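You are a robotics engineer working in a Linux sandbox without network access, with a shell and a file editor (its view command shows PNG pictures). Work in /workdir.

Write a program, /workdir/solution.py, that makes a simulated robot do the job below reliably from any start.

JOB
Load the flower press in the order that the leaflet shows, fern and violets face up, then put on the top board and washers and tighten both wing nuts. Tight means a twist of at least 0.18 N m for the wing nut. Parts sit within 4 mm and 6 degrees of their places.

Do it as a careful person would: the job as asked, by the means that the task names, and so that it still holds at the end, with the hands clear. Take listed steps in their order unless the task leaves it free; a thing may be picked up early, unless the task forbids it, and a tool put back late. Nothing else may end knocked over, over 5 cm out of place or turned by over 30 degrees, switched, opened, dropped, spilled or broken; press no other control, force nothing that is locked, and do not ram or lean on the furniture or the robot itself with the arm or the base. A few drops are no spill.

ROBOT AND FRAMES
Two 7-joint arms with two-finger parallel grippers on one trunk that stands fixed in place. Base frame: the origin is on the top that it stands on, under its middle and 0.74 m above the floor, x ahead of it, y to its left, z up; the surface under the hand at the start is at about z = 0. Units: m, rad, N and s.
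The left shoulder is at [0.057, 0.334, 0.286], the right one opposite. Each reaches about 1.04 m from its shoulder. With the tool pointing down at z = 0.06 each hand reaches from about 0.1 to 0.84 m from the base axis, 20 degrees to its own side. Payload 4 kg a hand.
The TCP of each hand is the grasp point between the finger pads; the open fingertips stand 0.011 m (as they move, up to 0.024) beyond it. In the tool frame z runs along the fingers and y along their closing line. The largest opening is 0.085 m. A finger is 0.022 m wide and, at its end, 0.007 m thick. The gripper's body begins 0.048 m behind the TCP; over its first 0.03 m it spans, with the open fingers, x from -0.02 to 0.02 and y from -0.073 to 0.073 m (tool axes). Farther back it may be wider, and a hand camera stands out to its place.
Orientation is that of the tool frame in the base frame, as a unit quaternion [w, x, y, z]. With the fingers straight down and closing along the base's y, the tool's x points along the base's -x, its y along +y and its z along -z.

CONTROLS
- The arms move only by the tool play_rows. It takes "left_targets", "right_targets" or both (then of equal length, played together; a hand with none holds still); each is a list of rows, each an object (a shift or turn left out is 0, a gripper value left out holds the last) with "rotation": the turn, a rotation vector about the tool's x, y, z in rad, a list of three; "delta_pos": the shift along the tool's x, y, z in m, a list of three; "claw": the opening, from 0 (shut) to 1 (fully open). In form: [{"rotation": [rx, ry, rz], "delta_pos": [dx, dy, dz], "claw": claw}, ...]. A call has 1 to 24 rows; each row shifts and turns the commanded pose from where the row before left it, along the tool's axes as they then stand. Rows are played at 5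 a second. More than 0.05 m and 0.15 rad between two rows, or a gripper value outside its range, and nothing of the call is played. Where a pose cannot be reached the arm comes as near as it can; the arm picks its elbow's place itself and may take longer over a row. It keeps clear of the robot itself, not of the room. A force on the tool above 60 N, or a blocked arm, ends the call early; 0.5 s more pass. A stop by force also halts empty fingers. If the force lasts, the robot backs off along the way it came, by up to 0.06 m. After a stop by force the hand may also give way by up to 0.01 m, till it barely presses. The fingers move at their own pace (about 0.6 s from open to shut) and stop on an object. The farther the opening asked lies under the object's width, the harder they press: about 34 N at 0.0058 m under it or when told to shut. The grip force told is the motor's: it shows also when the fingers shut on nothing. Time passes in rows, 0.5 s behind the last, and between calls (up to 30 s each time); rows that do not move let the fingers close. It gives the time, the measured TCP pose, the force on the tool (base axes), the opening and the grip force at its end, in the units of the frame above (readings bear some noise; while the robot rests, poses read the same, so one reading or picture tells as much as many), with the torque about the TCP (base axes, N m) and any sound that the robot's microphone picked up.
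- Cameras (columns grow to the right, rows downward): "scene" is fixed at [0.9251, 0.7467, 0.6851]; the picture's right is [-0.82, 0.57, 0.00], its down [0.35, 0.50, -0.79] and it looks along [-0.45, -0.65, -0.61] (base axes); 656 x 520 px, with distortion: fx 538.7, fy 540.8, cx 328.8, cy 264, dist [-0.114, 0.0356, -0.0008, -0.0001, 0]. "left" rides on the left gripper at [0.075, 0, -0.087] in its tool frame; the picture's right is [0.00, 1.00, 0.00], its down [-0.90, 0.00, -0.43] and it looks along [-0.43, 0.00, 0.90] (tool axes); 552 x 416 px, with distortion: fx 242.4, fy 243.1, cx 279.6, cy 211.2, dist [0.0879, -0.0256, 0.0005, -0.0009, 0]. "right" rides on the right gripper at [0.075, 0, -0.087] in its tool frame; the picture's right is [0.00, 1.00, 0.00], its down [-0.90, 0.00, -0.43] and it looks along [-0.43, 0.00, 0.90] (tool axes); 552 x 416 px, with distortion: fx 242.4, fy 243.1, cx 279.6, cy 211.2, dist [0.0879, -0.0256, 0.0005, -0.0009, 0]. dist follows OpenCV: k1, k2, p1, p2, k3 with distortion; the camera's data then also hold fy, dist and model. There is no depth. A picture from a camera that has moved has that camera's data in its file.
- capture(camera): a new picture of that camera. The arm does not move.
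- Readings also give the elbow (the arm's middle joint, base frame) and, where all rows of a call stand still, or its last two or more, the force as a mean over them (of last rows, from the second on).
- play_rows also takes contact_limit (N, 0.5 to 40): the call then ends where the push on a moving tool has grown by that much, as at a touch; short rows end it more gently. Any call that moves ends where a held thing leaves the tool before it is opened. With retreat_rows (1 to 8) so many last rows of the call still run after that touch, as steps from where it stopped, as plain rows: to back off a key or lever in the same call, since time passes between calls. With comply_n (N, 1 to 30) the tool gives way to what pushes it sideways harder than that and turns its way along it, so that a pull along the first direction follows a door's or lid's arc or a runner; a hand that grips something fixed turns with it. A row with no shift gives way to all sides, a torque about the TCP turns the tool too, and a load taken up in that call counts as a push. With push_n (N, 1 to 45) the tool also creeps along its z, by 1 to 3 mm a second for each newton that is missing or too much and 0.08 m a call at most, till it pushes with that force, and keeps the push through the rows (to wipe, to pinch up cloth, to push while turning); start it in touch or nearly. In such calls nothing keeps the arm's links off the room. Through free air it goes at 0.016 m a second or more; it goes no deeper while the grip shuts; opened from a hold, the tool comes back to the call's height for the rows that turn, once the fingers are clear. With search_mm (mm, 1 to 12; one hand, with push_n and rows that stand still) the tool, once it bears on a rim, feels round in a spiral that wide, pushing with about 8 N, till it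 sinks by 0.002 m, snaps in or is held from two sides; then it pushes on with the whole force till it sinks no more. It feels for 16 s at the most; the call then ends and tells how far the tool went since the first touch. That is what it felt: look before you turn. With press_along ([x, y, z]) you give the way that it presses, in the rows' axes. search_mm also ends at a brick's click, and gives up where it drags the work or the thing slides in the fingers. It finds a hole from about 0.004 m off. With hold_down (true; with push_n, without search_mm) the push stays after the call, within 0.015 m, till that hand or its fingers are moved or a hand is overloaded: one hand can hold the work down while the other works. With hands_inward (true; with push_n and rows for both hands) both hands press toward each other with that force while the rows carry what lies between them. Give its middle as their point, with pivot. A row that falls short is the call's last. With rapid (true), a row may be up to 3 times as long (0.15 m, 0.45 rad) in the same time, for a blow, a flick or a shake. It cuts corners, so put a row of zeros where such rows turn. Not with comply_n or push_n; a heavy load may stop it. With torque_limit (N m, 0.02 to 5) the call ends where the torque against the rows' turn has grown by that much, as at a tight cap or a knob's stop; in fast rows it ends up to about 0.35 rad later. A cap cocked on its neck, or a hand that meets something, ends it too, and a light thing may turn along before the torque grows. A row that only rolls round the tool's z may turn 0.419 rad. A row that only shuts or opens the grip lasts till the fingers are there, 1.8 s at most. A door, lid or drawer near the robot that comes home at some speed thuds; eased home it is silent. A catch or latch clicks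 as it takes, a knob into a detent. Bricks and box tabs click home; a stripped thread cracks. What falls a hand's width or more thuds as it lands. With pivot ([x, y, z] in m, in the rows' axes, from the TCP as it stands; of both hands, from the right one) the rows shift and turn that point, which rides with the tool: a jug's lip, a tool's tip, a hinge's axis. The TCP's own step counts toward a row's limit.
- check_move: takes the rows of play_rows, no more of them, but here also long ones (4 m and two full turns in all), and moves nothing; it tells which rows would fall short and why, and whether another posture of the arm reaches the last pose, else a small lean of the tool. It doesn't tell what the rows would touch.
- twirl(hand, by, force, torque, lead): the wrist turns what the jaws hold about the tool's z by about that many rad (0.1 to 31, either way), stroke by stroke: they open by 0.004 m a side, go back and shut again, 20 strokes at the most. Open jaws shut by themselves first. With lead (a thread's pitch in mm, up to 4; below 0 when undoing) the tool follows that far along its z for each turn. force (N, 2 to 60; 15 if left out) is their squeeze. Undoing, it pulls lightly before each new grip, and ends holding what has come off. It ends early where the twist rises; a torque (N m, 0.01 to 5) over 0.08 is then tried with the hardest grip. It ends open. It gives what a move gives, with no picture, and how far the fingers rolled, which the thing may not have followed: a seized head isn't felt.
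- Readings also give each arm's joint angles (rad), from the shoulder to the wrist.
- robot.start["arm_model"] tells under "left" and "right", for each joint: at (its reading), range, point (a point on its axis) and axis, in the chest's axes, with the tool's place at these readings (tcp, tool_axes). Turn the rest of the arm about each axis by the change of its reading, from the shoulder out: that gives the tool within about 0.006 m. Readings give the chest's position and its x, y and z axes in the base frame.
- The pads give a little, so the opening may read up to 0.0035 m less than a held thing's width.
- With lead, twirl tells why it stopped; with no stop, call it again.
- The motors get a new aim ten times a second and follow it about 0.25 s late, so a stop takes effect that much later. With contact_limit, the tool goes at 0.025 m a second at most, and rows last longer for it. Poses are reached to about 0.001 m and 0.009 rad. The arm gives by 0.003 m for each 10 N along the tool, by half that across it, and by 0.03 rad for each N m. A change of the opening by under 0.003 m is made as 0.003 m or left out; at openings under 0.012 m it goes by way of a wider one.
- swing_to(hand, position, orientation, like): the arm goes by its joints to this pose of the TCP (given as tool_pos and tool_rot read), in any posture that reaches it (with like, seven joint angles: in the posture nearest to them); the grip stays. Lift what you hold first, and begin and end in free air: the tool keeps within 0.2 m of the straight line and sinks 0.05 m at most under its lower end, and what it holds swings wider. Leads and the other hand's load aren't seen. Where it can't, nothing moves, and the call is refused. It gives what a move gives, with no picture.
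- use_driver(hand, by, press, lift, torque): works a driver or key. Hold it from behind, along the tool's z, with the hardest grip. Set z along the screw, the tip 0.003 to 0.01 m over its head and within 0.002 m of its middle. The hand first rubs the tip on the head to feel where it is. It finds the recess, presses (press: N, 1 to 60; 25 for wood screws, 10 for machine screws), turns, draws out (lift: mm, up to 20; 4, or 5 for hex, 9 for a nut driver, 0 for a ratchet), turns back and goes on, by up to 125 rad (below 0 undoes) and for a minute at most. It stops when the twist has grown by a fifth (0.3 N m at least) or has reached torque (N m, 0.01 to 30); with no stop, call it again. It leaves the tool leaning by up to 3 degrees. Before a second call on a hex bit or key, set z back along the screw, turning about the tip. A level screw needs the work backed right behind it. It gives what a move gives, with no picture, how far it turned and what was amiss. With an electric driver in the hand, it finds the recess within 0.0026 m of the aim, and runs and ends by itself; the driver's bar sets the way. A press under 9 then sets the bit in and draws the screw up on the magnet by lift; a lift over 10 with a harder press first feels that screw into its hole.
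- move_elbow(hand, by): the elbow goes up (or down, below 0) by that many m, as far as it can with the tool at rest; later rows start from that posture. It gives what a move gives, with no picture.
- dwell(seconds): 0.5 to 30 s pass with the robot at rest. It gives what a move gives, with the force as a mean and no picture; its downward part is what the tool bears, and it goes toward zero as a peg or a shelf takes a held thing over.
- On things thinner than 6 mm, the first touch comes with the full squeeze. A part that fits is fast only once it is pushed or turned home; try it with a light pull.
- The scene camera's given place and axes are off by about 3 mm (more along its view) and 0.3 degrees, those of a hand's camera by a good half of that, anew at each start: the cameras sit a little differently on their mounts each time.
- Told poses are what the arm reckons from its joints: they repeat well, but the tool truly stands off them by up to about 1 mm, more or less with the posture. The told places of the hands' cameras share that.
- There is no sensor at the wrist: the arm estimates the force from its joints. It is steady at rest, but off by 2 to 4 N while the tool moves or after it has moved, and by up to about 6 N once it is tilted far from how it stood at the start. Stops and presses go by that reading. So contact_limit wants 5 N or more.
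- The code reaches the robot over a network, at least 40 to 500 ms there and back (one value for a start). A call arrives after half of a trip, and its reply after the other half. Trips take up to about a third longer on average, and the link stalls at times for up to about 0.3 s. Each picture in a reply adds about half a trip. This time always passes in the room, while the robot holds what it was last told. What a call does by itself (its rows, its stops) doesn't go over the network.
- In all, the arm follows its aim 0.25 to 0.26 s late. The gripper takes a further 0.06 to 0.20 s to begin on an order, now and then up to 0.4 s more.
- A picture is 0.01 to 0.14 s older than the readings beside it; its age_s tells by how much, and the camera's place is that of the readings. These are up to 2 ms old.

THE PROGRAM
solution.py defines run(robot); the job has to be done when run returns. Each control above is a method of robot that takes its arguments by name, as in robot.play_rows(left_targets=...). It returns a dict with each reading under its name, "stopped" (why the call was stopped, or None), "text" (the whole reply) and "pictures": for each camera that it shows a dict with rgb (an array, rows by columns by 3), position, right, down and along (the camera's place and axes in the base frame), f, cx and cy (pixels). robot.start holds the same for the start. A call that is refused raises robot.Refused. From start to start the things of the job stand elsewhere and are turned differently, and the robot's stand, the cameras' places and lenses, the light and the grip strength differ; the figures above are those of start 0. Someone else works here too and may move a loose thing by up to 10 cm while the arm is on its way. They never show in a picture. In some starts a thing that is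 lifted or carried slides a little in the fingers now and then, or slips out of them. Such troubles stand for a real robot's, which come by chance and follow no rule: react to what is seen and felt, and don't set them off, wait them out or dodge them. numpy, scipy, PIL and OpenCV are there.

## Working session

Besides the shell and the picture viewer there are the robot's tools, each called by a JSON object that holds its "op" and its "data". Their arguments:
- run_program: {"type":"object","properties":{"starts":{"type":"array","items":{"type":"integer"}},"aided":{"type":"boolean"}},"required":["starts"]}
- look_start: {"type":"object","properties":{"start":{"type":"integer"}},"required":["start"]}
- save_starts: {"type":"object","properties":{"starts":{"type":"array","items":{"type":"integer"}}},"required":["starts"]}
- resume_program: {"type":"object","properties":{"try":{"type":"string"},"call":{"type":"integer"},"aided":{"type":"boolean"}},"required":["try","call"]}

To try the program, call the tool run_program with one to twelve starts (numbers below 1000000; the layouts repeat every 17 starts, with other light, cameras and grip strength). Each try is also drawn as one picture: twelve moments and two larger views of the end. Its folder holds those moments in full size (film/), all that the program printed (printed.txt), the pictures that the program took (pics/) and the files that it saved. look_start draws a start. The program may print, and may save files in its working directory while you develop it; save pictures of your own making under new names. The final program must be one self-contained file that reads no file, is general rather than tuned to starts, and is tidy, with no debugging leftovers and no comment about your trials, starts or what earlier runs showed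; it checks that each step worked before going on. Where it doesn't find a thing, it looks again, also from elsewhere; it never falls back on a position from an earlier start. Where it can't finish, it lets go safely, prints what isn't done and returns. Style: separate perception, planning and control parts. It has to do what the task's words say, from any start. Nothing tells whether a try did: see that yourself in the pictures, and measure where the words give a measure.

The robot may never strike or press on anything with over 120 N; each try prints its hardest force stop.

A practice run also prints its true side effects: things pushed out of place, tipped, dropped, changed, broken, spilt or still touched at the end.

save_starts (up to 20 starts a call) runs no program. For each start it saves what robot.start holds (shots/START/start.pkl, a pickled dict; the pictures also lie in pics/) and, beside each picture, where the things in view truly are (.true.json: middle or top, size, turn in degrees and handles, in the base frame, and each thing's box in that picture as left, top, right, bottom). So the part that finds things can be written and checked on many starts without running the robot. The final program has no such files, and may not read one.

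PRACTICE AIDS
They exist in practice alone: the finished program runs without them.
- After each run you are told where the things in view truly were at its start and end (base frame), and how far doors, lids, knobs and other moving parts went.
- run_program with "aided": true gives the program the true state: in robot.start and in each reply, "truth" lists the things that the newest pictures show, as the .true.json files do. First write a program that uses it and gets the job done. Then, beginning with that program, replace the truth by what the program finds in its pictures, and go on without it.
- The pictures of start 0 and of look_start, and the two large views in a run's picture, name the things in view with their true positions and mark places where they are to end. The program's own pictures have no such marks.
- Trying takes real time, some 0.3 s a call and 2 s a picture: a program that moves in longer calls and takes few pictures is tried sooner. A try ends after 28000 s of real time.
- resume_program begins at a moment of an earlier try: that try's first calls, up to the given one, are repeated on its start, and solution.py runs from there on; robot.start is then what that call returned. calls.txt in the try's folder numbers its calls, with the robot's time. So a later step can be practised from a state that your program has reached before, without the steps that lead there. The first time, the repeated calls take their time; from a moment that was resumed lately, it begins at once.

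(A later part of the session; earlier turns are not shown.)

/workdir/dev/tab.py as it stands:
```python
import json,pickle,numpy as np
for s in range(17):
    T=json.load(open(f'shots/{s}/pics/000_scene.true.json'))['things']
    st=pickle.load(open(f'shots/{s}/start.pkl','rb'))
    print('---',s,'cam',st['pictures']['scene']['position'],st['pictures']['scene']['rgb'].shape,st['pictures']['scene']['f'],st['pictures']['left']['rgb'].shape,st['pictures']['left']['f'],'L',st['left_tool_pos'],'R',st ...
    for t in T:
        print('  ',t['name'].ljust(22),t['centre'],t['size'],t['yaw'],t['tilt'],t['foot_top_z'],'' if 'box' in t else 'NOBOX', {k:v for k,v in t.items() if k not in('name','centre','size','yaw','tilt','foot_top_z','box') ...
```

```bash
cd /workdir; python3 dev/tab.py | tail -n +151 | grep -E "^---|press|wing|rack" | cut -c1-170
```

```text
   flower press leaflet   [0.274, 0.24, 0.133] [0.42, 0.193, 0.265] 45.0 0 [0.0, 0.265]  
   left sheet rack        [0.269, -0.177, 0.009] [0.26, 0.316, 0.018] 45.0 0 [0.0, 0.018]  
   right sheet rack       [0.651, 0.208, 0.009] [0.26, 0.316, 0.018] 40.0 0 [0.0, 0.018]  
--- 9 cam [1.0161 0.7277 0.6846] (520, 656, 3) 599.1 (416, 552, 3) 242.4 L [0.4027, 0.2227, 0.3323] R [0.4438, -0.1218, 0.3244] chest [0.0, -0.0001, 0.2858]
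   press base             [0.45, 0.08, 0.032] [0.196, 0.076, 0.063] 90.0 0 [0.0, 0.063]  
   wing nut               [0.469, -0.33, 0.007] [0.036, 0.014, 0.019] -115.0 90 [-0.005, 0.018]  
   wing nut               [0.39, 0.48, 0.008] [0.036, 0.014, 0.019] -9.0 86 [0.0, 0.015]  
   left sheet rack        [0.472, -0.186, 0.009] [0.26, 0.316, 0.018] 88.0 0 [0.0, 0.018]  
   right sheet rack       [0.478, 0.354, 0.009] [0.26, 0.316, 0.018] 93.0 0 [0.0, 0.018]  
   flower press leaflet   [0.183, 0.013, 0.133] [0.42, 0.193, 0.265] 95.0 0 [0.0, 0.265]  
--- 10 cam [ 1.202  -0.0584  0.7887] (520, 656, 3) 593.5 (416, 552, 3) 242.4 L [0.4081, 0.2112, 0.2792] R [0.4284, -0.1671, 0.3041] chest [-0.0001, -0.0001, 0.2857]
   press base             [0.445, 0.021, 0.032] [0.196, 0.076, 0.063] 45.0 0 [0.0, 0.063]  
   wing nut               [0.175, -0.288, 0.007] [0.036, 0.014, 0.019] -41.0 90 [0.0, 0.014]  
   wing nut               [0.679, 0.305, 0.013] [0.036, 0.014, 0.019] 38.0 90 [0.006, 0.02]  
   flower press leaflet   [0.249, 0.214, 0.133] [0.42, 0.193, 0.265] 47.0 0 [0.0, 0.265]  
   left sheet rack        [0.269, -0.177, 0.009] [0.26, 0.316, 0.018] 45.0 0 [0.0, 0.018]  
   right sheet rack       [0.65, 0.169, 0.009] [0.26, 0.316, 0.018] 47.0 0 [0.0, 0.018]  
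--- 11 cam [1.1777 0.2553 0.832 ] (520, 656, 3) 518.6 (416, 552, 3) 242.4 L [0.4968, 0.2208, 0.3067] R [0.5018, -0.2093, 0.2531] chest [0.0001, -0.0001, 0.2858]
   press base             [0.445, 0.021, 0.032] [0.196, 0.076, 0.063] 45.0 0 [0.0, 0.063]  
   wing nut               [0.174, -0.282, 0.007] [0.036, 0.014, 0.019] 170.0 90 [0.0, 0.014]  
   wing nut               [0.718, 0.373, 0.007] [0.036, 0.014, 0.019] 85.0 90 [0.0, 0.014]  
   flower press leaflet   [0.27, 0.231, 0.133] [0.42, 0.193, 0.265] 46.0 0 [0.0, 0.265]  
   right sheet rack       [0.641, 0.191, 0.009] [0.26, 0.316, 0.018] 45.0 0 [0.0, 0.018]  
   left sheet rack        [0.277, -0.17, 0.009] [0.26, 0.316, 0.018] 47.0 0 [0.0, 0.018]  
--- 12 cam [0.8763 0.6496 0.7293] (520, 656, 3) 504.4 (416, 552, 3) 242.4 L [0.4345, 0.1501, 0.3471] R [0.4372, -0.1423, 0.2586] chest [0.0, -0.0001, 0.2858]
   press base             [0.486, -0.013, 0.032] [0.196, 0.076, 0.063] 3.0 0 [0.0, 0.063]  
   wing nut               [0.51, -0.358, 0.013] [0.036, 0.014, 0.019] -25.0 90 [0.006, 0.02]  
   wing nut               [0.562, 0.374, 0.016] [0.036, 0.014, 0.019] -177.0 0 [0.006, 0.025]  
   left sheet rack        [0.511, -0.235, 0.009] [0.26, 0.316, 0.018] 85.0 0 [0.0, 0.018]  
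   flower press leaflet   [0.219, -0.012, 0.133] [0.42, 0.193, 0.265] 92.0 0 [0.0, 0.265]  
   right sheet rack       [0.528, 0.264, 0.009] [0.26, 0.316, 0.018] 93.0 0 [0.0, 0.018]  
--- 13 cam [ 1.2409 -0.0708  0.7047] (520, 656, 3) 593.2 (416, 552, 3) 242.4 L [0.4891, 0.2369, 0.3147] R [0.4952, -0.2238, 0.2817] chest [0.0001, -0.0001, 0.2857]
   press base             [0.445, 0.021, 0.032] [0.196, 0.076, 0.063] 45.0 0 [0.0, 0.063]  
   wing nut               [0.207, -0.277, 0.012] [0.036, 0.014, 0.019] 117.0 117 [0.001, 0.022]  
   wing nut               [0.756, 0.214, 0.016] [0.036, 0.014, 0.019] 133.0 0 [0.006, 0.025]  
   flower press leaflet   [0.235, 0.207, 0.133] [0.42, 0.193, 0.265] 43.0 0 [0.0, 0.265]  
   right sheet rack       [0.65, 0.17, 0.009] [0.26, 0.316, 0.018] 43.0 0 [0.0, 0.018]  
   left sheet rack        [0.274, -0.173, 0.009] [0.26, 0.316, 0.018] 41.0 0 [0.0, 0.018]  
--- 14 cam [ 1.0985 -0.0259  0.8468] (520, 656, 3) 556.4 (416, 552, 3) 242.4 L [0.4976, 0.218, 0.2785] R [0.4298, -0.1623, 0.342] chest [-0.0001, 0.0001, 0.2858]
   press base             [0.404, 0.012, 0.032] [0.196, 0.076, 0.063] 132.0 0 [0.0, 0.063]  
   wing nut               [0.2, -0.288, 0.013] [0.036, 0.014, 0.019] 112.0 90 [0.006, 0.02]  
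   wing nut               [0.742, 0.221, 0.016] [0.036, 0.014, 0.019] 138.0 0 [0.006, 0.025]  
   right sheet rack       [0.64, 0.168, 0.009] [0.26, 0.316, 0.018] 48.0 0 [0.0, 0.018]  
   flower press leaflet   [0.216, 0.188, 0.133] [0.42, 0.193, 0.265] 41.0 0 [0.0, 0.265]  
   left sheet rack        [0.273, -0.193, 0.009] [0.26, 0.316, 0.018] 49.0 0 [0.0, 0.018]  
--- 15 cam [1.0258 0.5011 0.7625] (520, 656, 3) 587.6 (416, 552, 3) 242.4 L [0.4376, 0.1428, 0.3161] R [0.5004, -0.2123, 0.2628] chest [0.0001, 0.0001, 0.2859]
   press base             [0.45, -0.02, 0.032] [0.196, 0.076, 0.063] 90.0 0 [0.0, 0.063]  
   wing nut               [0.507, -0.427, 0.008] [0.036, 0.014, 0.019] -11.0 132 [-0.004, 0.019]  
   wing nut               [0.516, 0.362, 0.016] [0.036, 0.014, 0.019] 177.0 0 [0.006, 0.025]  
   left sheet rack        [0.458, -0.288, 0.009] [0.26, 0.316, 0.018] 90.0 0 [0.0, 0.018]  
   right sheet rack       [0.47, 0.257, 0.009] [0.26, 0.316, 0.018] 87.0 0 [0.0, 0.018]  
   flower press leaflet   [0.171, -0.013, 0.133] [0.42, 0.193, 0.265] 93.0 0 [0.0, 0.265]  
--- 16 cam [ 1.3884 -0.052   0.6489] (520, 656, 3) 537.2 (416, 552, 3) 242.4 L [0.4909, 0.2324, 0.2528] R [0.4418, -0.1274, 0.2802] chest [-0.0, -0.0, 0.2857]
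   press base             [0.445, 0.01, 0.032] [0.196, 0.076, 0.063] -48.0 0 [0.0, 0.063]  
   wing nut               [0.231, -0.298, 0.016] [0.036, 0.014, 0.019] 135.0 0 [0.006, 0.025]  
   wing nut               [0.691, 0.4, 0.007] [0.036, 0.014, 0.019] -107.0 90 [0.0, 0.014]  
   right sheet rack       [0.629, 0.176, 0.009] [0.26, 0.316, 0.018] 49.0 0 [0.0, 0.018]  
   flower press leaflet   [0.237, 0.191, 0.133] [0.42, 0.193, 0.265] 43.0 0 [0.0, 0.265]  
   left sheet rack        [0.28, -0.194, 0.009] [0.26, 0.316, 0.018] 45.0 0 [0.0, 0.018]  
```

View /workdir/dev/m0.png

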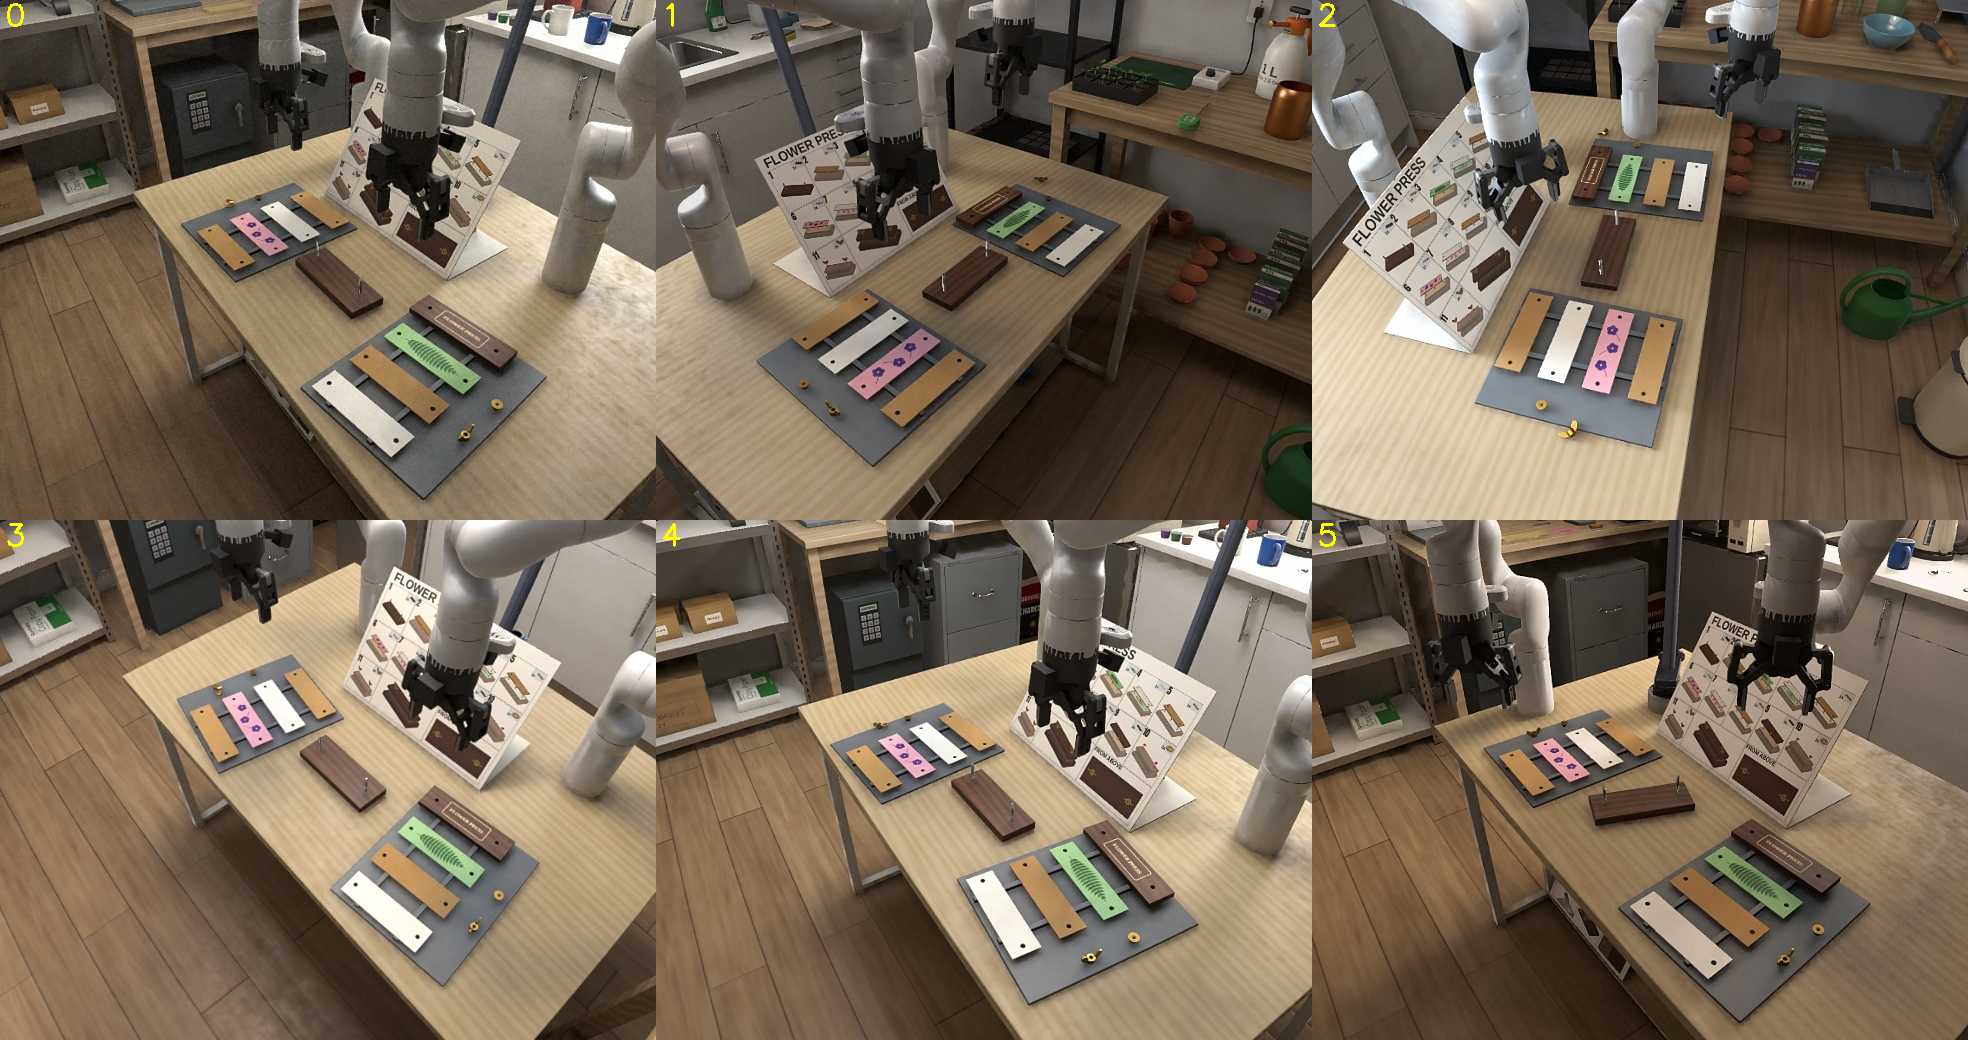

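View /workdir/dev/m1.png

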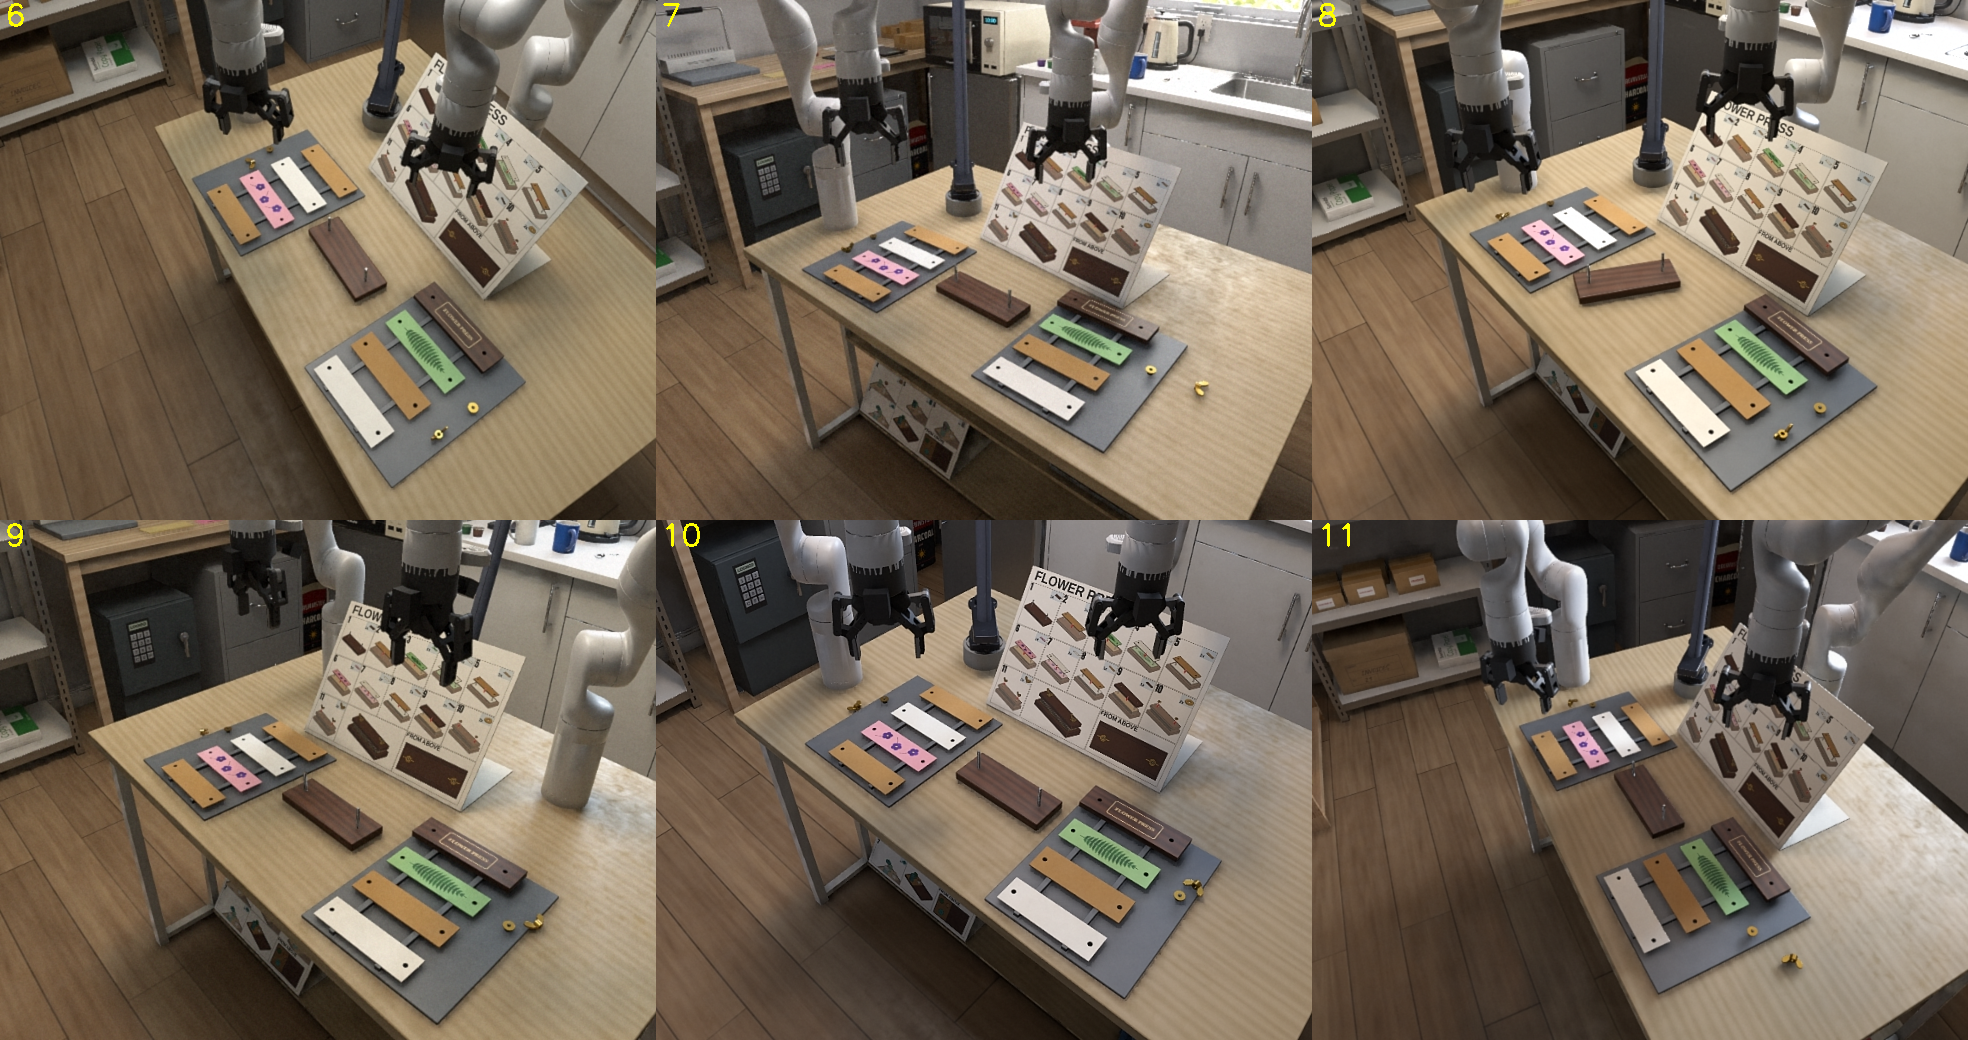

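View /workdir/dev/m2.png

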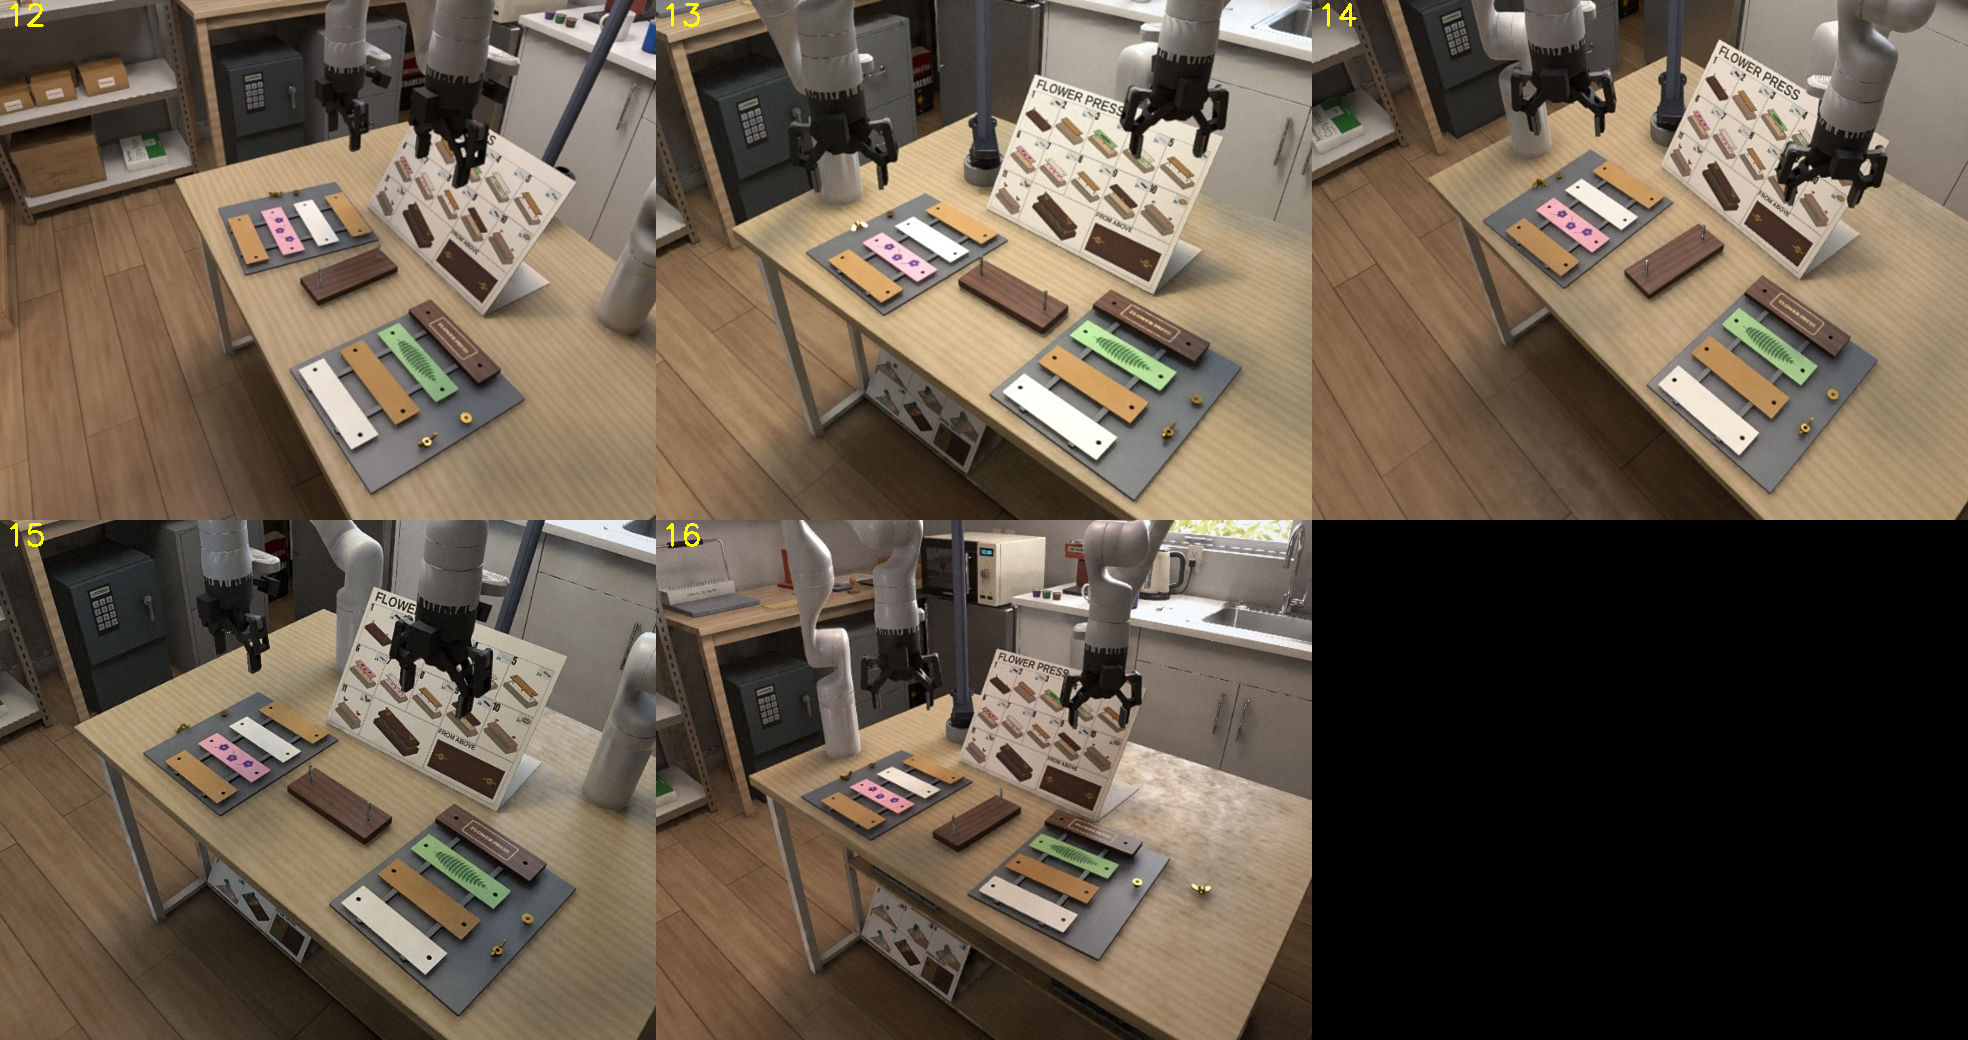

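```bash
cd /workdir; cat > dev/lib0.py <<'E'
import numpy as np, cv2, pickle, time
from scipy.spatial.transform import Rotation as Rot

def qmat(q): return Rot.from_quat([q[1],q[2],q[3],q[0]]).as_matrix()
def matq(R):
    x,y,z,w=Rot.from_matrix(R).as_quat(); return [w,x,y,z]
def rz(a): return Rot.from_rotvec([0,0,a]).as_matrix()
def ry(a): return Rot.from_rotvec([0,a,0]).as_matrix()
def rx(a): return Rot.from_rotvec([a,0,0]).as_matrix()
DOWN=np.diag([-1.,1,-1])
def down(yaw): return rz(yaw)@DOWN
class B:
    def __init__(s,robot):
        s.r=robot; s.last=dict(robot.start); s.log=[]
    def upd(s,r):
        s.last.update(r); return r
    def pose(s,h): return np.array(s.last[h+'_tool_pos']),qmat(s.last[h+'_tool_rot'])
    def rows(s,p0,R0,p1,R1,step=0.04,astep=0.14,claw=None,nmin=1):
        rv=Rot.from_matrix(R0.T@R1).as_rotvec()
        n=max(nmin,int(np.ceil(max(np.linalg.norm(p1-p0)/step,np.linalg.norm(rv)/astep))))
        rows=[];R=R0
        for i in range(n):
            row={'delta_pos':(R.T@(p1-p0)/n).tolist(),'rotation':(rv/n).tolist()}
            if claw is not None: row['claw']=claw
            rows.append(row); R=R@Rot.from_rotvec(rv/n).as_matrix()
        return rows
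    def move(s,h,p,R=None,claw=None,step=0.04,**kw):
        p0,R0=s.pose(h); p=np.array(p,float)
        if R is None:R=R0
        rows=s.rows(p0,R0,p,R,step=step,claw=claw)
        for i in range(0,len(rows),24):
            r=s.upd(s.r.play_rows(**{h+'_targets':rows[i:i+24]},**kw))
            if r['stopped']: print('STOP',r['stopped']); break
        p1,R1=s.pose(h)
        print('move',h,np.round(p,4),'err',np.round((p1-p)*1000,1),np.round(np.degrees(Rot.from_matrix(R1@R.T).as_rotvec()),2),'F',r[h+'_wrist_force'],'gap',r[h+'_finger_gap'],r[h+'_finger_force'],'t',r['time_s'],'pics',list(r.get('pictures',{})))
        return r
    def claw(s,h,c,n=1):
        r=s.upd(s.r.play_rows(**{h+'_targets':[{'claw':c}]*n}))
        print('claw',c,'gap',r[h+'_finger_gap'],r[h+'_finger_force'],'F',r[h+'_wrist_force'],'t',r['time_s'],r['stopped'])
        return r
    def cap(s,c,tag=''):
        r=s.upd(s.r.capture(camera=c))
        s.log.append((tag,c,r))
        return r
    def save(s): pickle.dump(s.log,open('log.pkl','wb'))
CAM=np.array([0.075,0,-0.087])
def look_pose(target,dist,yaw,pitch=np.radians(25.5)):
    """tool pose whose camera looks at target; pitch 25.5deg => camera straight down"""
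    R=down(yaw)@ry(pitch)
    along=R@np.array([-0.43,0,0.903])
    c=np.array(target)-along*dist
    return c-R@CAM,R
E
cat dev/lib0.py > solution.py; cat >> solution.py <<'E'
def run(robot):
    b=B(robot)
    T=robot.start['truth']; print(T)
    r=b.move('right',[0.45,-0.2,0.25]); print(r['text']); print(r.keys())
    r=b.cap('right'); print(r['text']); print(r.keys())
    # lying nut
    n=[0.496,-0.302,0.013]
    for yaw,d,pit in [(0,0.15,25.5),(0,0.125,0),(np.radians(64),0.125,0),(np.radians(-26),0.125,0),(np.radians(-26),0.125,-30),(np.radians(-116),0.125,-30)]:
        p,R=look_pose(n,d,yaw,np.radians(pit)); 
        if p[2]<0.05: p[2]=0.05
        b.move('right',p,R); b.cap('right','nut')
    b.move('right',[0.45,-0.25,0.2],down(0))
    n=[0.502,0.478,0.016]
    for yaw,d,pit in [(0,0.15,25.5),(0,0.125,0),(np.radians(90),0.125,0),(np.radians(90),0.125,-30)]:
        p,R=look_pose(n,d,yaw,np.radians(pit)); 
        if p[2]<0.05: p[2]=0.05
        b.move('left',p,R); b.cap('left','nut')
    n=[0.422,0.468,0.015]
    p,R=look_pose(n,0.125,np.radians(90),np.radians(-30)); p[2]=max(p[2],0.06)
    b.move('left',p,R); b.cap('left','washer')
    b.move('left',[0.45,0.3,0.2],down(0))
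    b.move('left',[0.45,0.08,0.1],down(0)); b.cap('left','press')
    b.move('left',[0.45,0.08,0.1],down(np.radians(-90))); b.cap('left','press')
    b.move('left',[0.45,0.05,0.2],down(np.radians(0)))
    b.move('left',[0.40,0.0,0.2],down(np.radians(-90)))
    b.move('left',[0.40,0.0,0.2],down(np.radians(-170)))
    b.move('left',[0.36,-0.016,0.16],down(np.radians(-178))@ry(np.radians(-35))); r=b.cap('left','leaflet')
    print(r['text'])
    b.save()
E
```

```text
(no output)
```

{"op": "run_program", "data": {"starts": [0], "aided": true}}

```text
start 0: the program ran to its end; ended at 49 s after 35 calls; force stops 0; side effects: none; picture: runs/003_start0/film.png
truly, at the start (base frame, m): press base middle [0.45, 0.08, 0.032], turned 90.0 degrees; vent card middle [0.584, -0.146, 0.016], turned 92.0 degrees; fern blotter middle [0.439, 0.335, 0.015], turned 97.0 degrees; cover blotter middle [0.42, -0.152, 0.015], turned 92.0 degrees; vent card middle [0.338, -0.156, 0.016], turned 92.0 degrees; violet blotter middle [0.502, -0.149, 0.015], turned 92.0 degrees; cover blotter middle [0.601, 0.356, 0.015], turned 97.0 degrees; vent card middle [0.52, 0.345, 0.016], turned 97.0 degrees; top board middle [0.357, 0.324, 0.02], turned 97.0 degrees; washer middle [0.426, -0.286, 0.015], turned 92.0 degrees; washer middle [0.422, 0.468, 0.015], turned 97.0 degrees; wing nut middle [0.496, -0.302, 0.013], turned 64.0 degrees; wing nut middle [0.502, 0.478, 0.016], turned -173.0 degrees; left sheet rack middle [0.462, -0.177, 0.009], turned 92.0 degrees; right sheet rack middle [0.476, 0.366, 0.009], turned 97.0 degrees; flower press leaflet middle [0.175, -0.016, 0.133], turned 92.0 degrees
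truly, at the end (base frame, m): press base middle [0.45, 0.08, 0.032], turned 90.0 degrees; vent card middle [0.584, -0.146, 0.016], turned 92.0 degrees; fern blotter middle [0.439, 0.335, 0.015], turned 97.0 degrees; cover blotter middle [0.42, -0.152, 0.015], turned 92.0 degrees; vent card middle [0.338, -0.156, 0.016], turned 92.0 degrees; violet blotter middle [0.502, -0.149, 0.015], turned 92.0 degrees; cover blotter middle [0.601, 0.356, 0.015], turned 97.0 degrees; vent card middle [0.52, 0.345, 0.016], turned 97.0 degrees; top board middle [0.357, 0.324, 0.02], turned 97.0 degrees; washer middle [0.426, -0.286, 0.015], turned 92.0 degrees; washer middle [0.422, 0.468, 0.015], turned 97.0 degrees; wing nut middle [0.496, -0.302, 0.013], turned 64.0 degrees; wing nut middle [0.502, 0.478, 0.016], turned -173.0 degrees; left sheet rack middle [0.462, -0.177, 0.009], turned 92.0 degrees; flower press leaflet middle [0.175, -0.016, 0.133], turned 92.0 degrees; right sheet rack middle [0.476, 0.366, 0.009], turned 97.0 degrees
ow', "right joints allow a turn about the tool's z of", 'chest position', 'chest axes', 'truth', 'pictures'])
taken
dict_keys(['stopped', 'text', 'taken', 'truth', 'pictures'])
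move right [ 0.5263 -0.302   0.0522] err [-0.5 -0.6  0.2] [-0.31  0.04  0.19] F [-0.6, -0.5, -1.1] gap 0.0852 0.0 t 3.9 pics []
move right [ 0.5172 -0.302   0.05  ] err [ 0.   0.4 -0.7] [ 0.23  0.11 -0.11] F [-0.3, -0.5, 0.8] gap 0.0852 0.0 t 6.2 pics []
move right [ 0.5053 -0.2829  0.05  ] err [ 0.5 -0.6 -0.2] [-0.17 -0.38 -0.24] F [-0.6, 0.0, 0.8] gap 0.0852 0.1 t 8.9 pics []
move right [ 0.5151 -0.3113  0.05  ] err [-0.6  0.7  0.2] [-0.01  0.47  0.23] F [-0.7, -0.2, 1.4] gap 0.0852 0.1 t 12.2 pics []
move right [ 0.5009 -0.3044  0.05  ] err [ 0.1 -0.1  0. ] [ 0.07 -0.15 -0.31] F [1.2, 1.0, 0.5] gap 0.0852 0.1 t 13.7 pics []
move right [ 0.4936 -0.3069  0.05  ] err [ 0.4 -0.3 -0.8] [0.16 0.04 0.09] F [-1.4, 1.8, -1.4] gap 0.0852 0.1 t 16.8 pics []
move right [ 0.45 -0.25  0.2 ] err [0.1 1.1 0.4] [-0.23 -0.23  0.11] F [-0.2, -1.9, 0.4] gap 0.0852 0.1 t 20.7 pics []
move left [0.5323 0.478  0.0552] err [ 0.1  0.  -0.1] [-0.22  0.04  0.05] F [-0.9, 0.8, -0.1] gap 0.0852 0.0 t 22.9 pics []
move left [0.5232 0.478  0.05  ] err [ 1.  -0.6  0.4] [ 0.34  0.   -0.11] F [-0.2, -0.7, -0.4] gap 0.0852 0.0 t 24.4 pics []
move left [0.502  0.4992 0.05  ] err [-0.9  0.9  0.6] [-0.   -0.32  0.32] F [0.4, -0.5, -2.3] gap 0.0852 0.1 t 27.6 pics []
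move left [0.502  0.4835 0.05  ] err [-0.3 -0.2  0.1] [-0.18  0.18 -0.04] F [-0.5, 0.7, 0.0] gap 0.0852 0.0 t 29.1 pics []
move left [0.422  0.4735 0.06  ] err [-0.3  0.2 -0.3] [-0.   -0.07 -0.36] F [0.3, -1.2, 0.4] gap 0.0852 0.1 t 30.4 pics []
move left [0.45 0.3  0.2 ] err [ 0.9 -0.9 -0.1] [0.   0.11 0.  ] F [-1.8, 0.8, -1.2] gap 0.0852 0.1 t 33.6 pics []
move left [0.45 0.08 0.1 ] err [0.6 0.8 0. ] [0.   0.   0.23] F [0.2, -0.7, -0.7] gap 0.0852 0.0 t 36.3 pics []
move left [0.45 0.08 0.1 ] err [-0.4 -0.1 -0.2] [-0.08 -0.08  0.16] F [0.3, -0.3, -0.1] gap 0.0852 0.1 t 40.6 pics []
move left [0.45 0.05 0.2 ] err [ 0.  -0.7 -0.5] [ 0.23 -0.11 -0.11] F [-0.3, -0.3, -0.7] gap 0.0852 0.1 t 43.8 pics []
move left [0.4 0.  0.2] err [-0.6  0.5  0.1] [-0.    0.32 -0.32] F [1.3, 0.4, 0.2] gap 0.0852 0.0 t 46.7 pics []
move left [0.4 0.  0.2] err [-1.1 -0.  -0.1] [-0.39  0.21 70.18] F [0.1, -0.2, -1.9] gap 0.0852 0.1 t 47.8 pics []
move left [ 0.36  -0.016  0.16 ] err [37.9 16.5 39.8] [ 24.33 -28.32  75.21] F [-0.2, 0.6, -0.9] gap 0.0852 0.0 t 48.6 pics []
taken
```

```bash
cd /workdir; ls -R runs/003_start0 | head -60; head -c 4500 runs/003_start0/printed.txt | tail -c 1900; echo; head -12 runs/003_start0/calls.txt | cut -c1-400; tail -3 runs/003_start0/calls.txt | cut -c1-400
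```

```text
runs/003_start0:
calls.txt
film
film.png
log.pkl
pics
printed.txt
solution.py

runs/003_start0/film:
00_0s.png
01_6s.png
02_6s.png
03_12s.png
04_21s.png
05_28s.png
06_28s.png
07_34s.png
08_41s.png
09_47s.png
10_47s.png
11_49s.png

runs/003_start0/pics:
000_left.json
000_left.png
000_right.json
000_right.png
000_scene.json
000_scene.png
002_right.json
002_right.png
004_right.json
004_right.png
007_right.json
007_right.png
009_right.json
009_right.png
012_right.json
012_right.png
014_right.json
014_right.png
016_right.json
016_right.png
020_left.json
020_left.png
022_left.json
022_left.png
025_left.json
025_left.png
027_left.json
027_left.png
029_left.json
029_left.png
033_left.json
033_left.png
036_left.json
036_left.png
042_left.json
042_left.png
e: 0.0
left_joint angles: [-0.607, 0.557, -1.187, 1.616, 0.527, 1.332, 2.484]
left_elbow: [0.233, 0.4621, 0.646]
right_tool_pos: [0.4502, -0.2004, 0.2504]
right_tool_rot: [0.001, 0.0, 1.0, 0.002]
right_wrist_force: [0.4, 1.0, 1.0]
right_wrist_torque: [-0.24, 0.21, 0.21]
right_finger_gap: 0.0852
right_finger_force: 0.0
right_joint angles: [-0.106, 0.356, -0.574, 1.679, 0.204, 1.166, 2.62]
right_elbow: [0.2022, -0.3509, 0.682]
right joints allow a turn about the tool's z of: [6.109, -1.396]
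chest position: [-0.0001, -0.0001, 0.2859]
chest axes: [[1.0, 0.0, 0.0], [0.0, 1.0, 0.0], [0.0, 0.0, 1.0]]
dict_keys(['stopped', 'text', 'time_s', 'left_tool_pos', 'left_tool_rot', 'left_wrist_force', 'left_wrist_torque', 'left_finger_gap', 'left_finger_force', 'left_joint angles', 'left_elbow', 'right_tool_pos', 'right_tool_rot', 'right_wrist_force', 'right_wrist_torque', 'right_finger_gap', 'right_finger_force', 'right_joint angles', 'right_elbow', "right joints allow a turn about the tool's z of", 'chest position', 'chest axes', 'truth', 'pictures'])
taken
dict_keys(['stopped', 'text', 'taken', 'truth', 'pictures'])
move right [ 0.5263 -0.302   0.0522] err [-0.5 -0.6  0.2] [-0.31  0.04  0.19] F [-0.6, -0.5, -1.1] gap 0.0852 0.0 t 3.9 pics []
move right [ 0.5172 -0.302   0.05  ] err [ 0.   0.4 -0.7] [ 0.23  0.11 -0.11] F [-0.3, -0.5, 0.8] gap 0.0852 0.0 t 6.2 pics []
move right [ 0.5053 -0.2829  0.05  ] err [ 0.5 -0.6 -0.2] [-0.17 -0.38 -0.24] F [-0.6, 0.0, 0.8] gap 0.0852 0.1 t 8.9 pics []
move right [ 0.5151 -0.3113  0.05  ] err [-0.6  0.7  0.2] [-0.01  0.47  0.23] F [-0.7, -0.2, 1.4] gap 0.0852 0.1 t 12.2 pics []
move right [ 0.5009 -0.3044  0.05  ] err [ 0.1 -0.1  0. ] [ 0.07 -0.15 -0.31] F [1.2, 1.0, 0.5] gap 0.0852 0.1 t 13.7 pics []
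move right [ 0.4936 -0.3069  0.05  ] err [ 0.4 -0.3 -0.8] [0.16 0.04 0.09] F [-1.4, 1.8, -1.4] gap 0.0852 0.1 t 16.8 pics []
move right [ 0.45 -
1 1.2 s play_rows
2 1.3 s capture
3 3.9 s play_rows
4 4.0 s capture
5 6.2 s play_rows
6 6.3 s capture
7 8.9 s play_rows
8 9.0 s capture
9 12.2 s play_rows
10 12.2 s capture
11 13.7 s play_rows
12 13.8 s capture
33 47.8 s play_rows
34 48.6 s play_rows
35 48.7 s capture
```

```bash
cd /workdir; cat > dev/sheet.py <<'E'
import sys,pickle,numpy as np,cv2
def tile(ims,cols):
    h=max(i.shape[0] for i in ims); w=max(i.shape[1] for i in ims)
    ims=[cv2.copyMakeBorder(i,0,h-i.shape[0],0,w-i.shape[1],cv2.BORDER_CONSTANT) for i in ims]
    while len(ims)%cols: ims.append(ims[0]*0)
    return np.vstack([np.hstack(ims[i:i+cols]) for i in range(0,len(ims),cols)])
def proj(p,X):
    R=np.array([p['right'],p['down'],p['along']]); K=np.array([[p['f'],0,p['cx']],[0,p['fy'],p['cy']],[0,0,1]])
    Y=(np.atleast_2d(X)-p['position'])@R.T
    return cv2.projectPoints(Y.astype(float),np.zeros(3),np.zeros(3),K,np.array(p['dist'],float))[0][:,0]
def crop(p,X,r,scale):
    u=proj(p,X)[0]
    im=cv2.getRectSubPix(p['rgb'],(2*r,2*r),tuple(map(float,u)))
    return cv2.resize(im,None,fx=scale,fy=scale,interpolation=cv2.INTER_CUBIC)[:,:,::-1]
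E
cat > dev/v1.py <<'E'
import sys; sys.path.insert(0,'dev')
from sheet import *
L=pickle.load(open('runs/003_start0/log.pkl','rb'))
ims=[]
for tag,c,r in L:
    p=r['pictures'][c]
    if tag=='nut': ims.append(crop(p,[0.496,-0.302,0.013] if c=='right' else [0.502,0.478,0.016],50,3.5))
    if tag=='washer': ims.append(crop(p,[0.422,0.468,0.015],50,3.5))
cv2.imwrite('dev/a.png',tile(ims,4))
cv2.imwrite('dev/b.png',tile([r['pictures'][c]['rgb'][:,:,::-1] for tag,c,r in L if tag in('press','washer')]+[L[1][2]['pictures']['right']['rgb'][:,:,::-1]],2))
E
python3 dev/v1.py; grep -n "short\|reach\|STOP" runs/003_start0/printed.txt | cut -c1-300
```

```text
(no output)
```

View /workdir/dev/a.png

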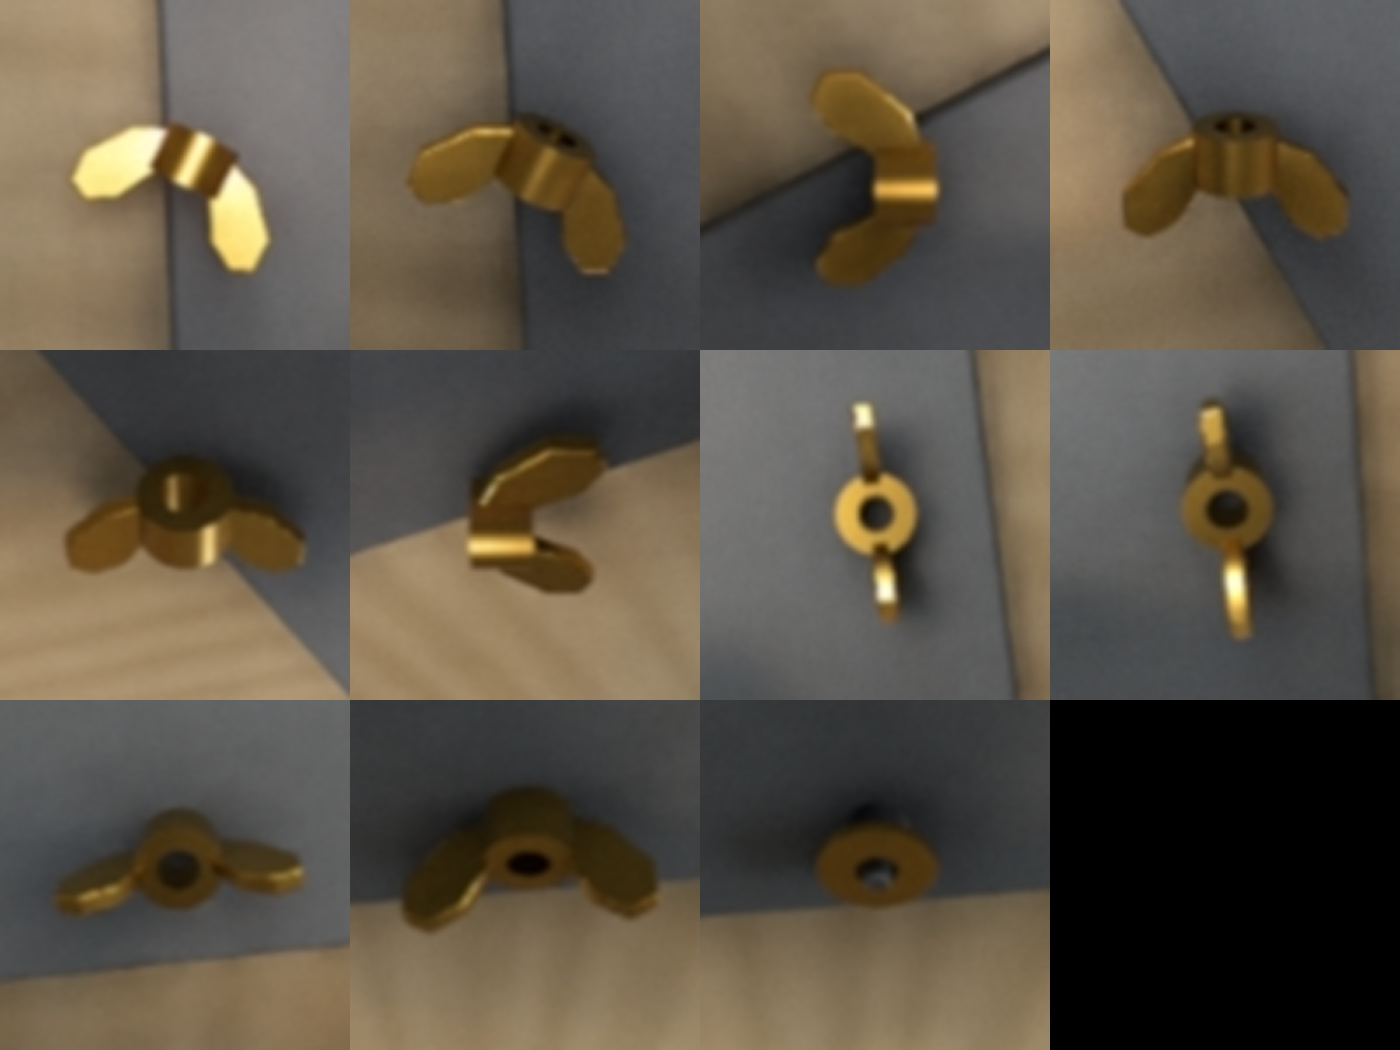

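View /workdir/dev/b.png

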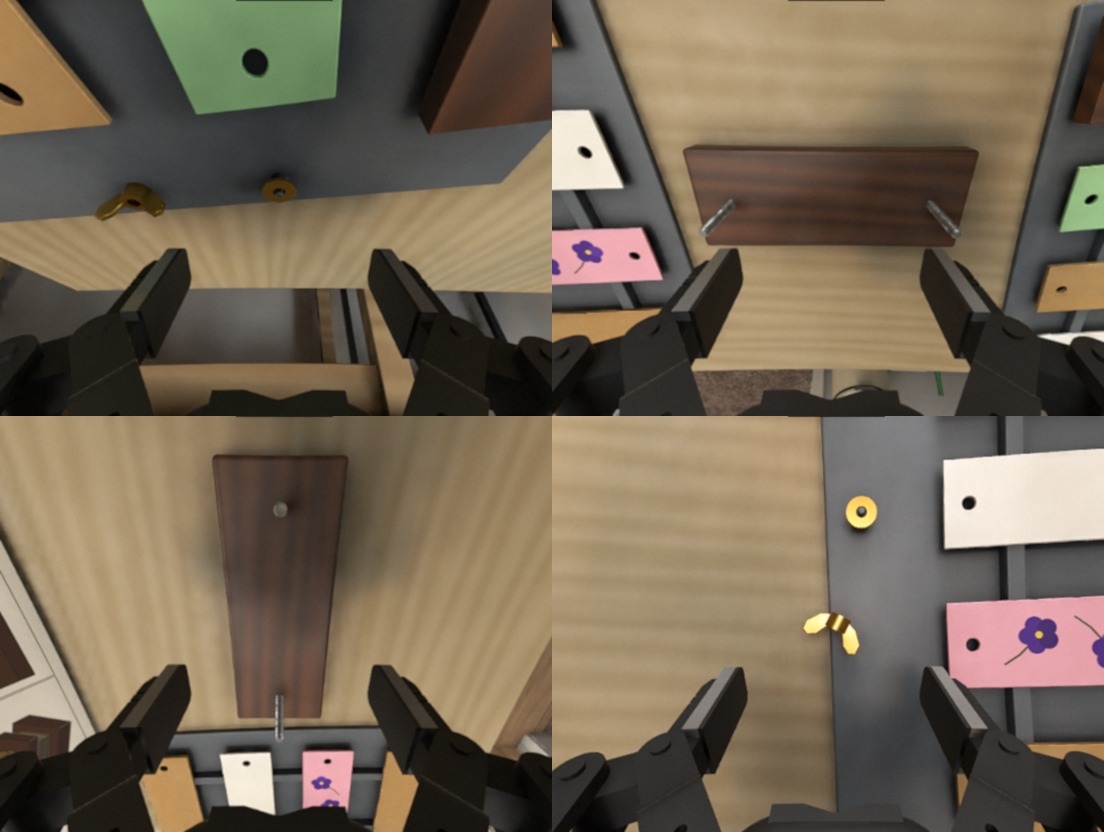

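{"op": "save_starts", "data": {"starts": [17,18,19,20,21,22,23,24,25,26,27,28,29,30,31,32,33,1000,50001,777777]}}

```text
shots/17: start.pkl, pics/000_scene.true.json, pics/000_right.true.json, pics/000_left.true.json
shots/18: start.pkl, pics/000_scene.true.json, pics/000_right.true.json, pics/000_left.true.json
shots/19: start.pkl, pics/000_scene.true.json, pics/000_right.true.json, pics/000_left.true.json
shots/20: start.pkl, pics/000_scene.true.json, pics/000_right.true.json, pics/000_left.true.json
shots/21: start.pkl, pics/000_scene.true.json, pics/000_right.true.json, pics/000_left.true.json
shots/22: start.pkl, pics/000_scene.true.json, pics/000_right.true.json, pics/000_left.true.json
shots/23: start.pkl, pics/000_scene.true.json, pics/000_right.true.json, pics/000_left.true.json
shots/24: start.pkl, pics/000_scene.true.json, pics/000_right.true.json, pics/000_left.true.json
shots/25: start.pkl, pics/000_scene.true.json, pics/000_right.true.json, pics/000_left.true.json
shots/26: start.pkl, pics/000_scene.true.json, pics/000_right.true.json, pics/000_left.true.json
shots/27: start.pkl, pics/000_scene.true.json, pics/000_right.true.json, pics/000_left.true.json
shots/28: start.pkl, pics/000_scene.true.json, pics/000_right.true.json, pics/000_left.true.json
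shots/29: start.pkl, pics/000_scene.true.json, pics/000_right.true.json, pics/000_left.true.json
shots/30: start.pkl, pics/000_scene.true.json, pics/000_right.true.json, pics/000_left.true.json
shots/31: start.pkl, pics/000_scene.true.json, pics/000_right.true.json, pics/000_left.true.json
shots/32: start.pkl, pics/000_scene.true.json, pics/000_right.true.json, pics/000_left.true.json
shots/33: start.pkl, pics/000_scene.true.json, pics/000_right.true.json, pics/000_left.true.json
shots/1000: start.pkl, pics/000_scene.true.json, pics/000_right.true.json, pics/000_left.true.json
shots/50001: start.pkl, pics/000_scene.true.json, pics/000_right.true.json, pics/000_left.true.json
shots/777777: start.pkl, pics/000_scene.true.json, pics/000_right.true.json, pics/000_left.true.json
```

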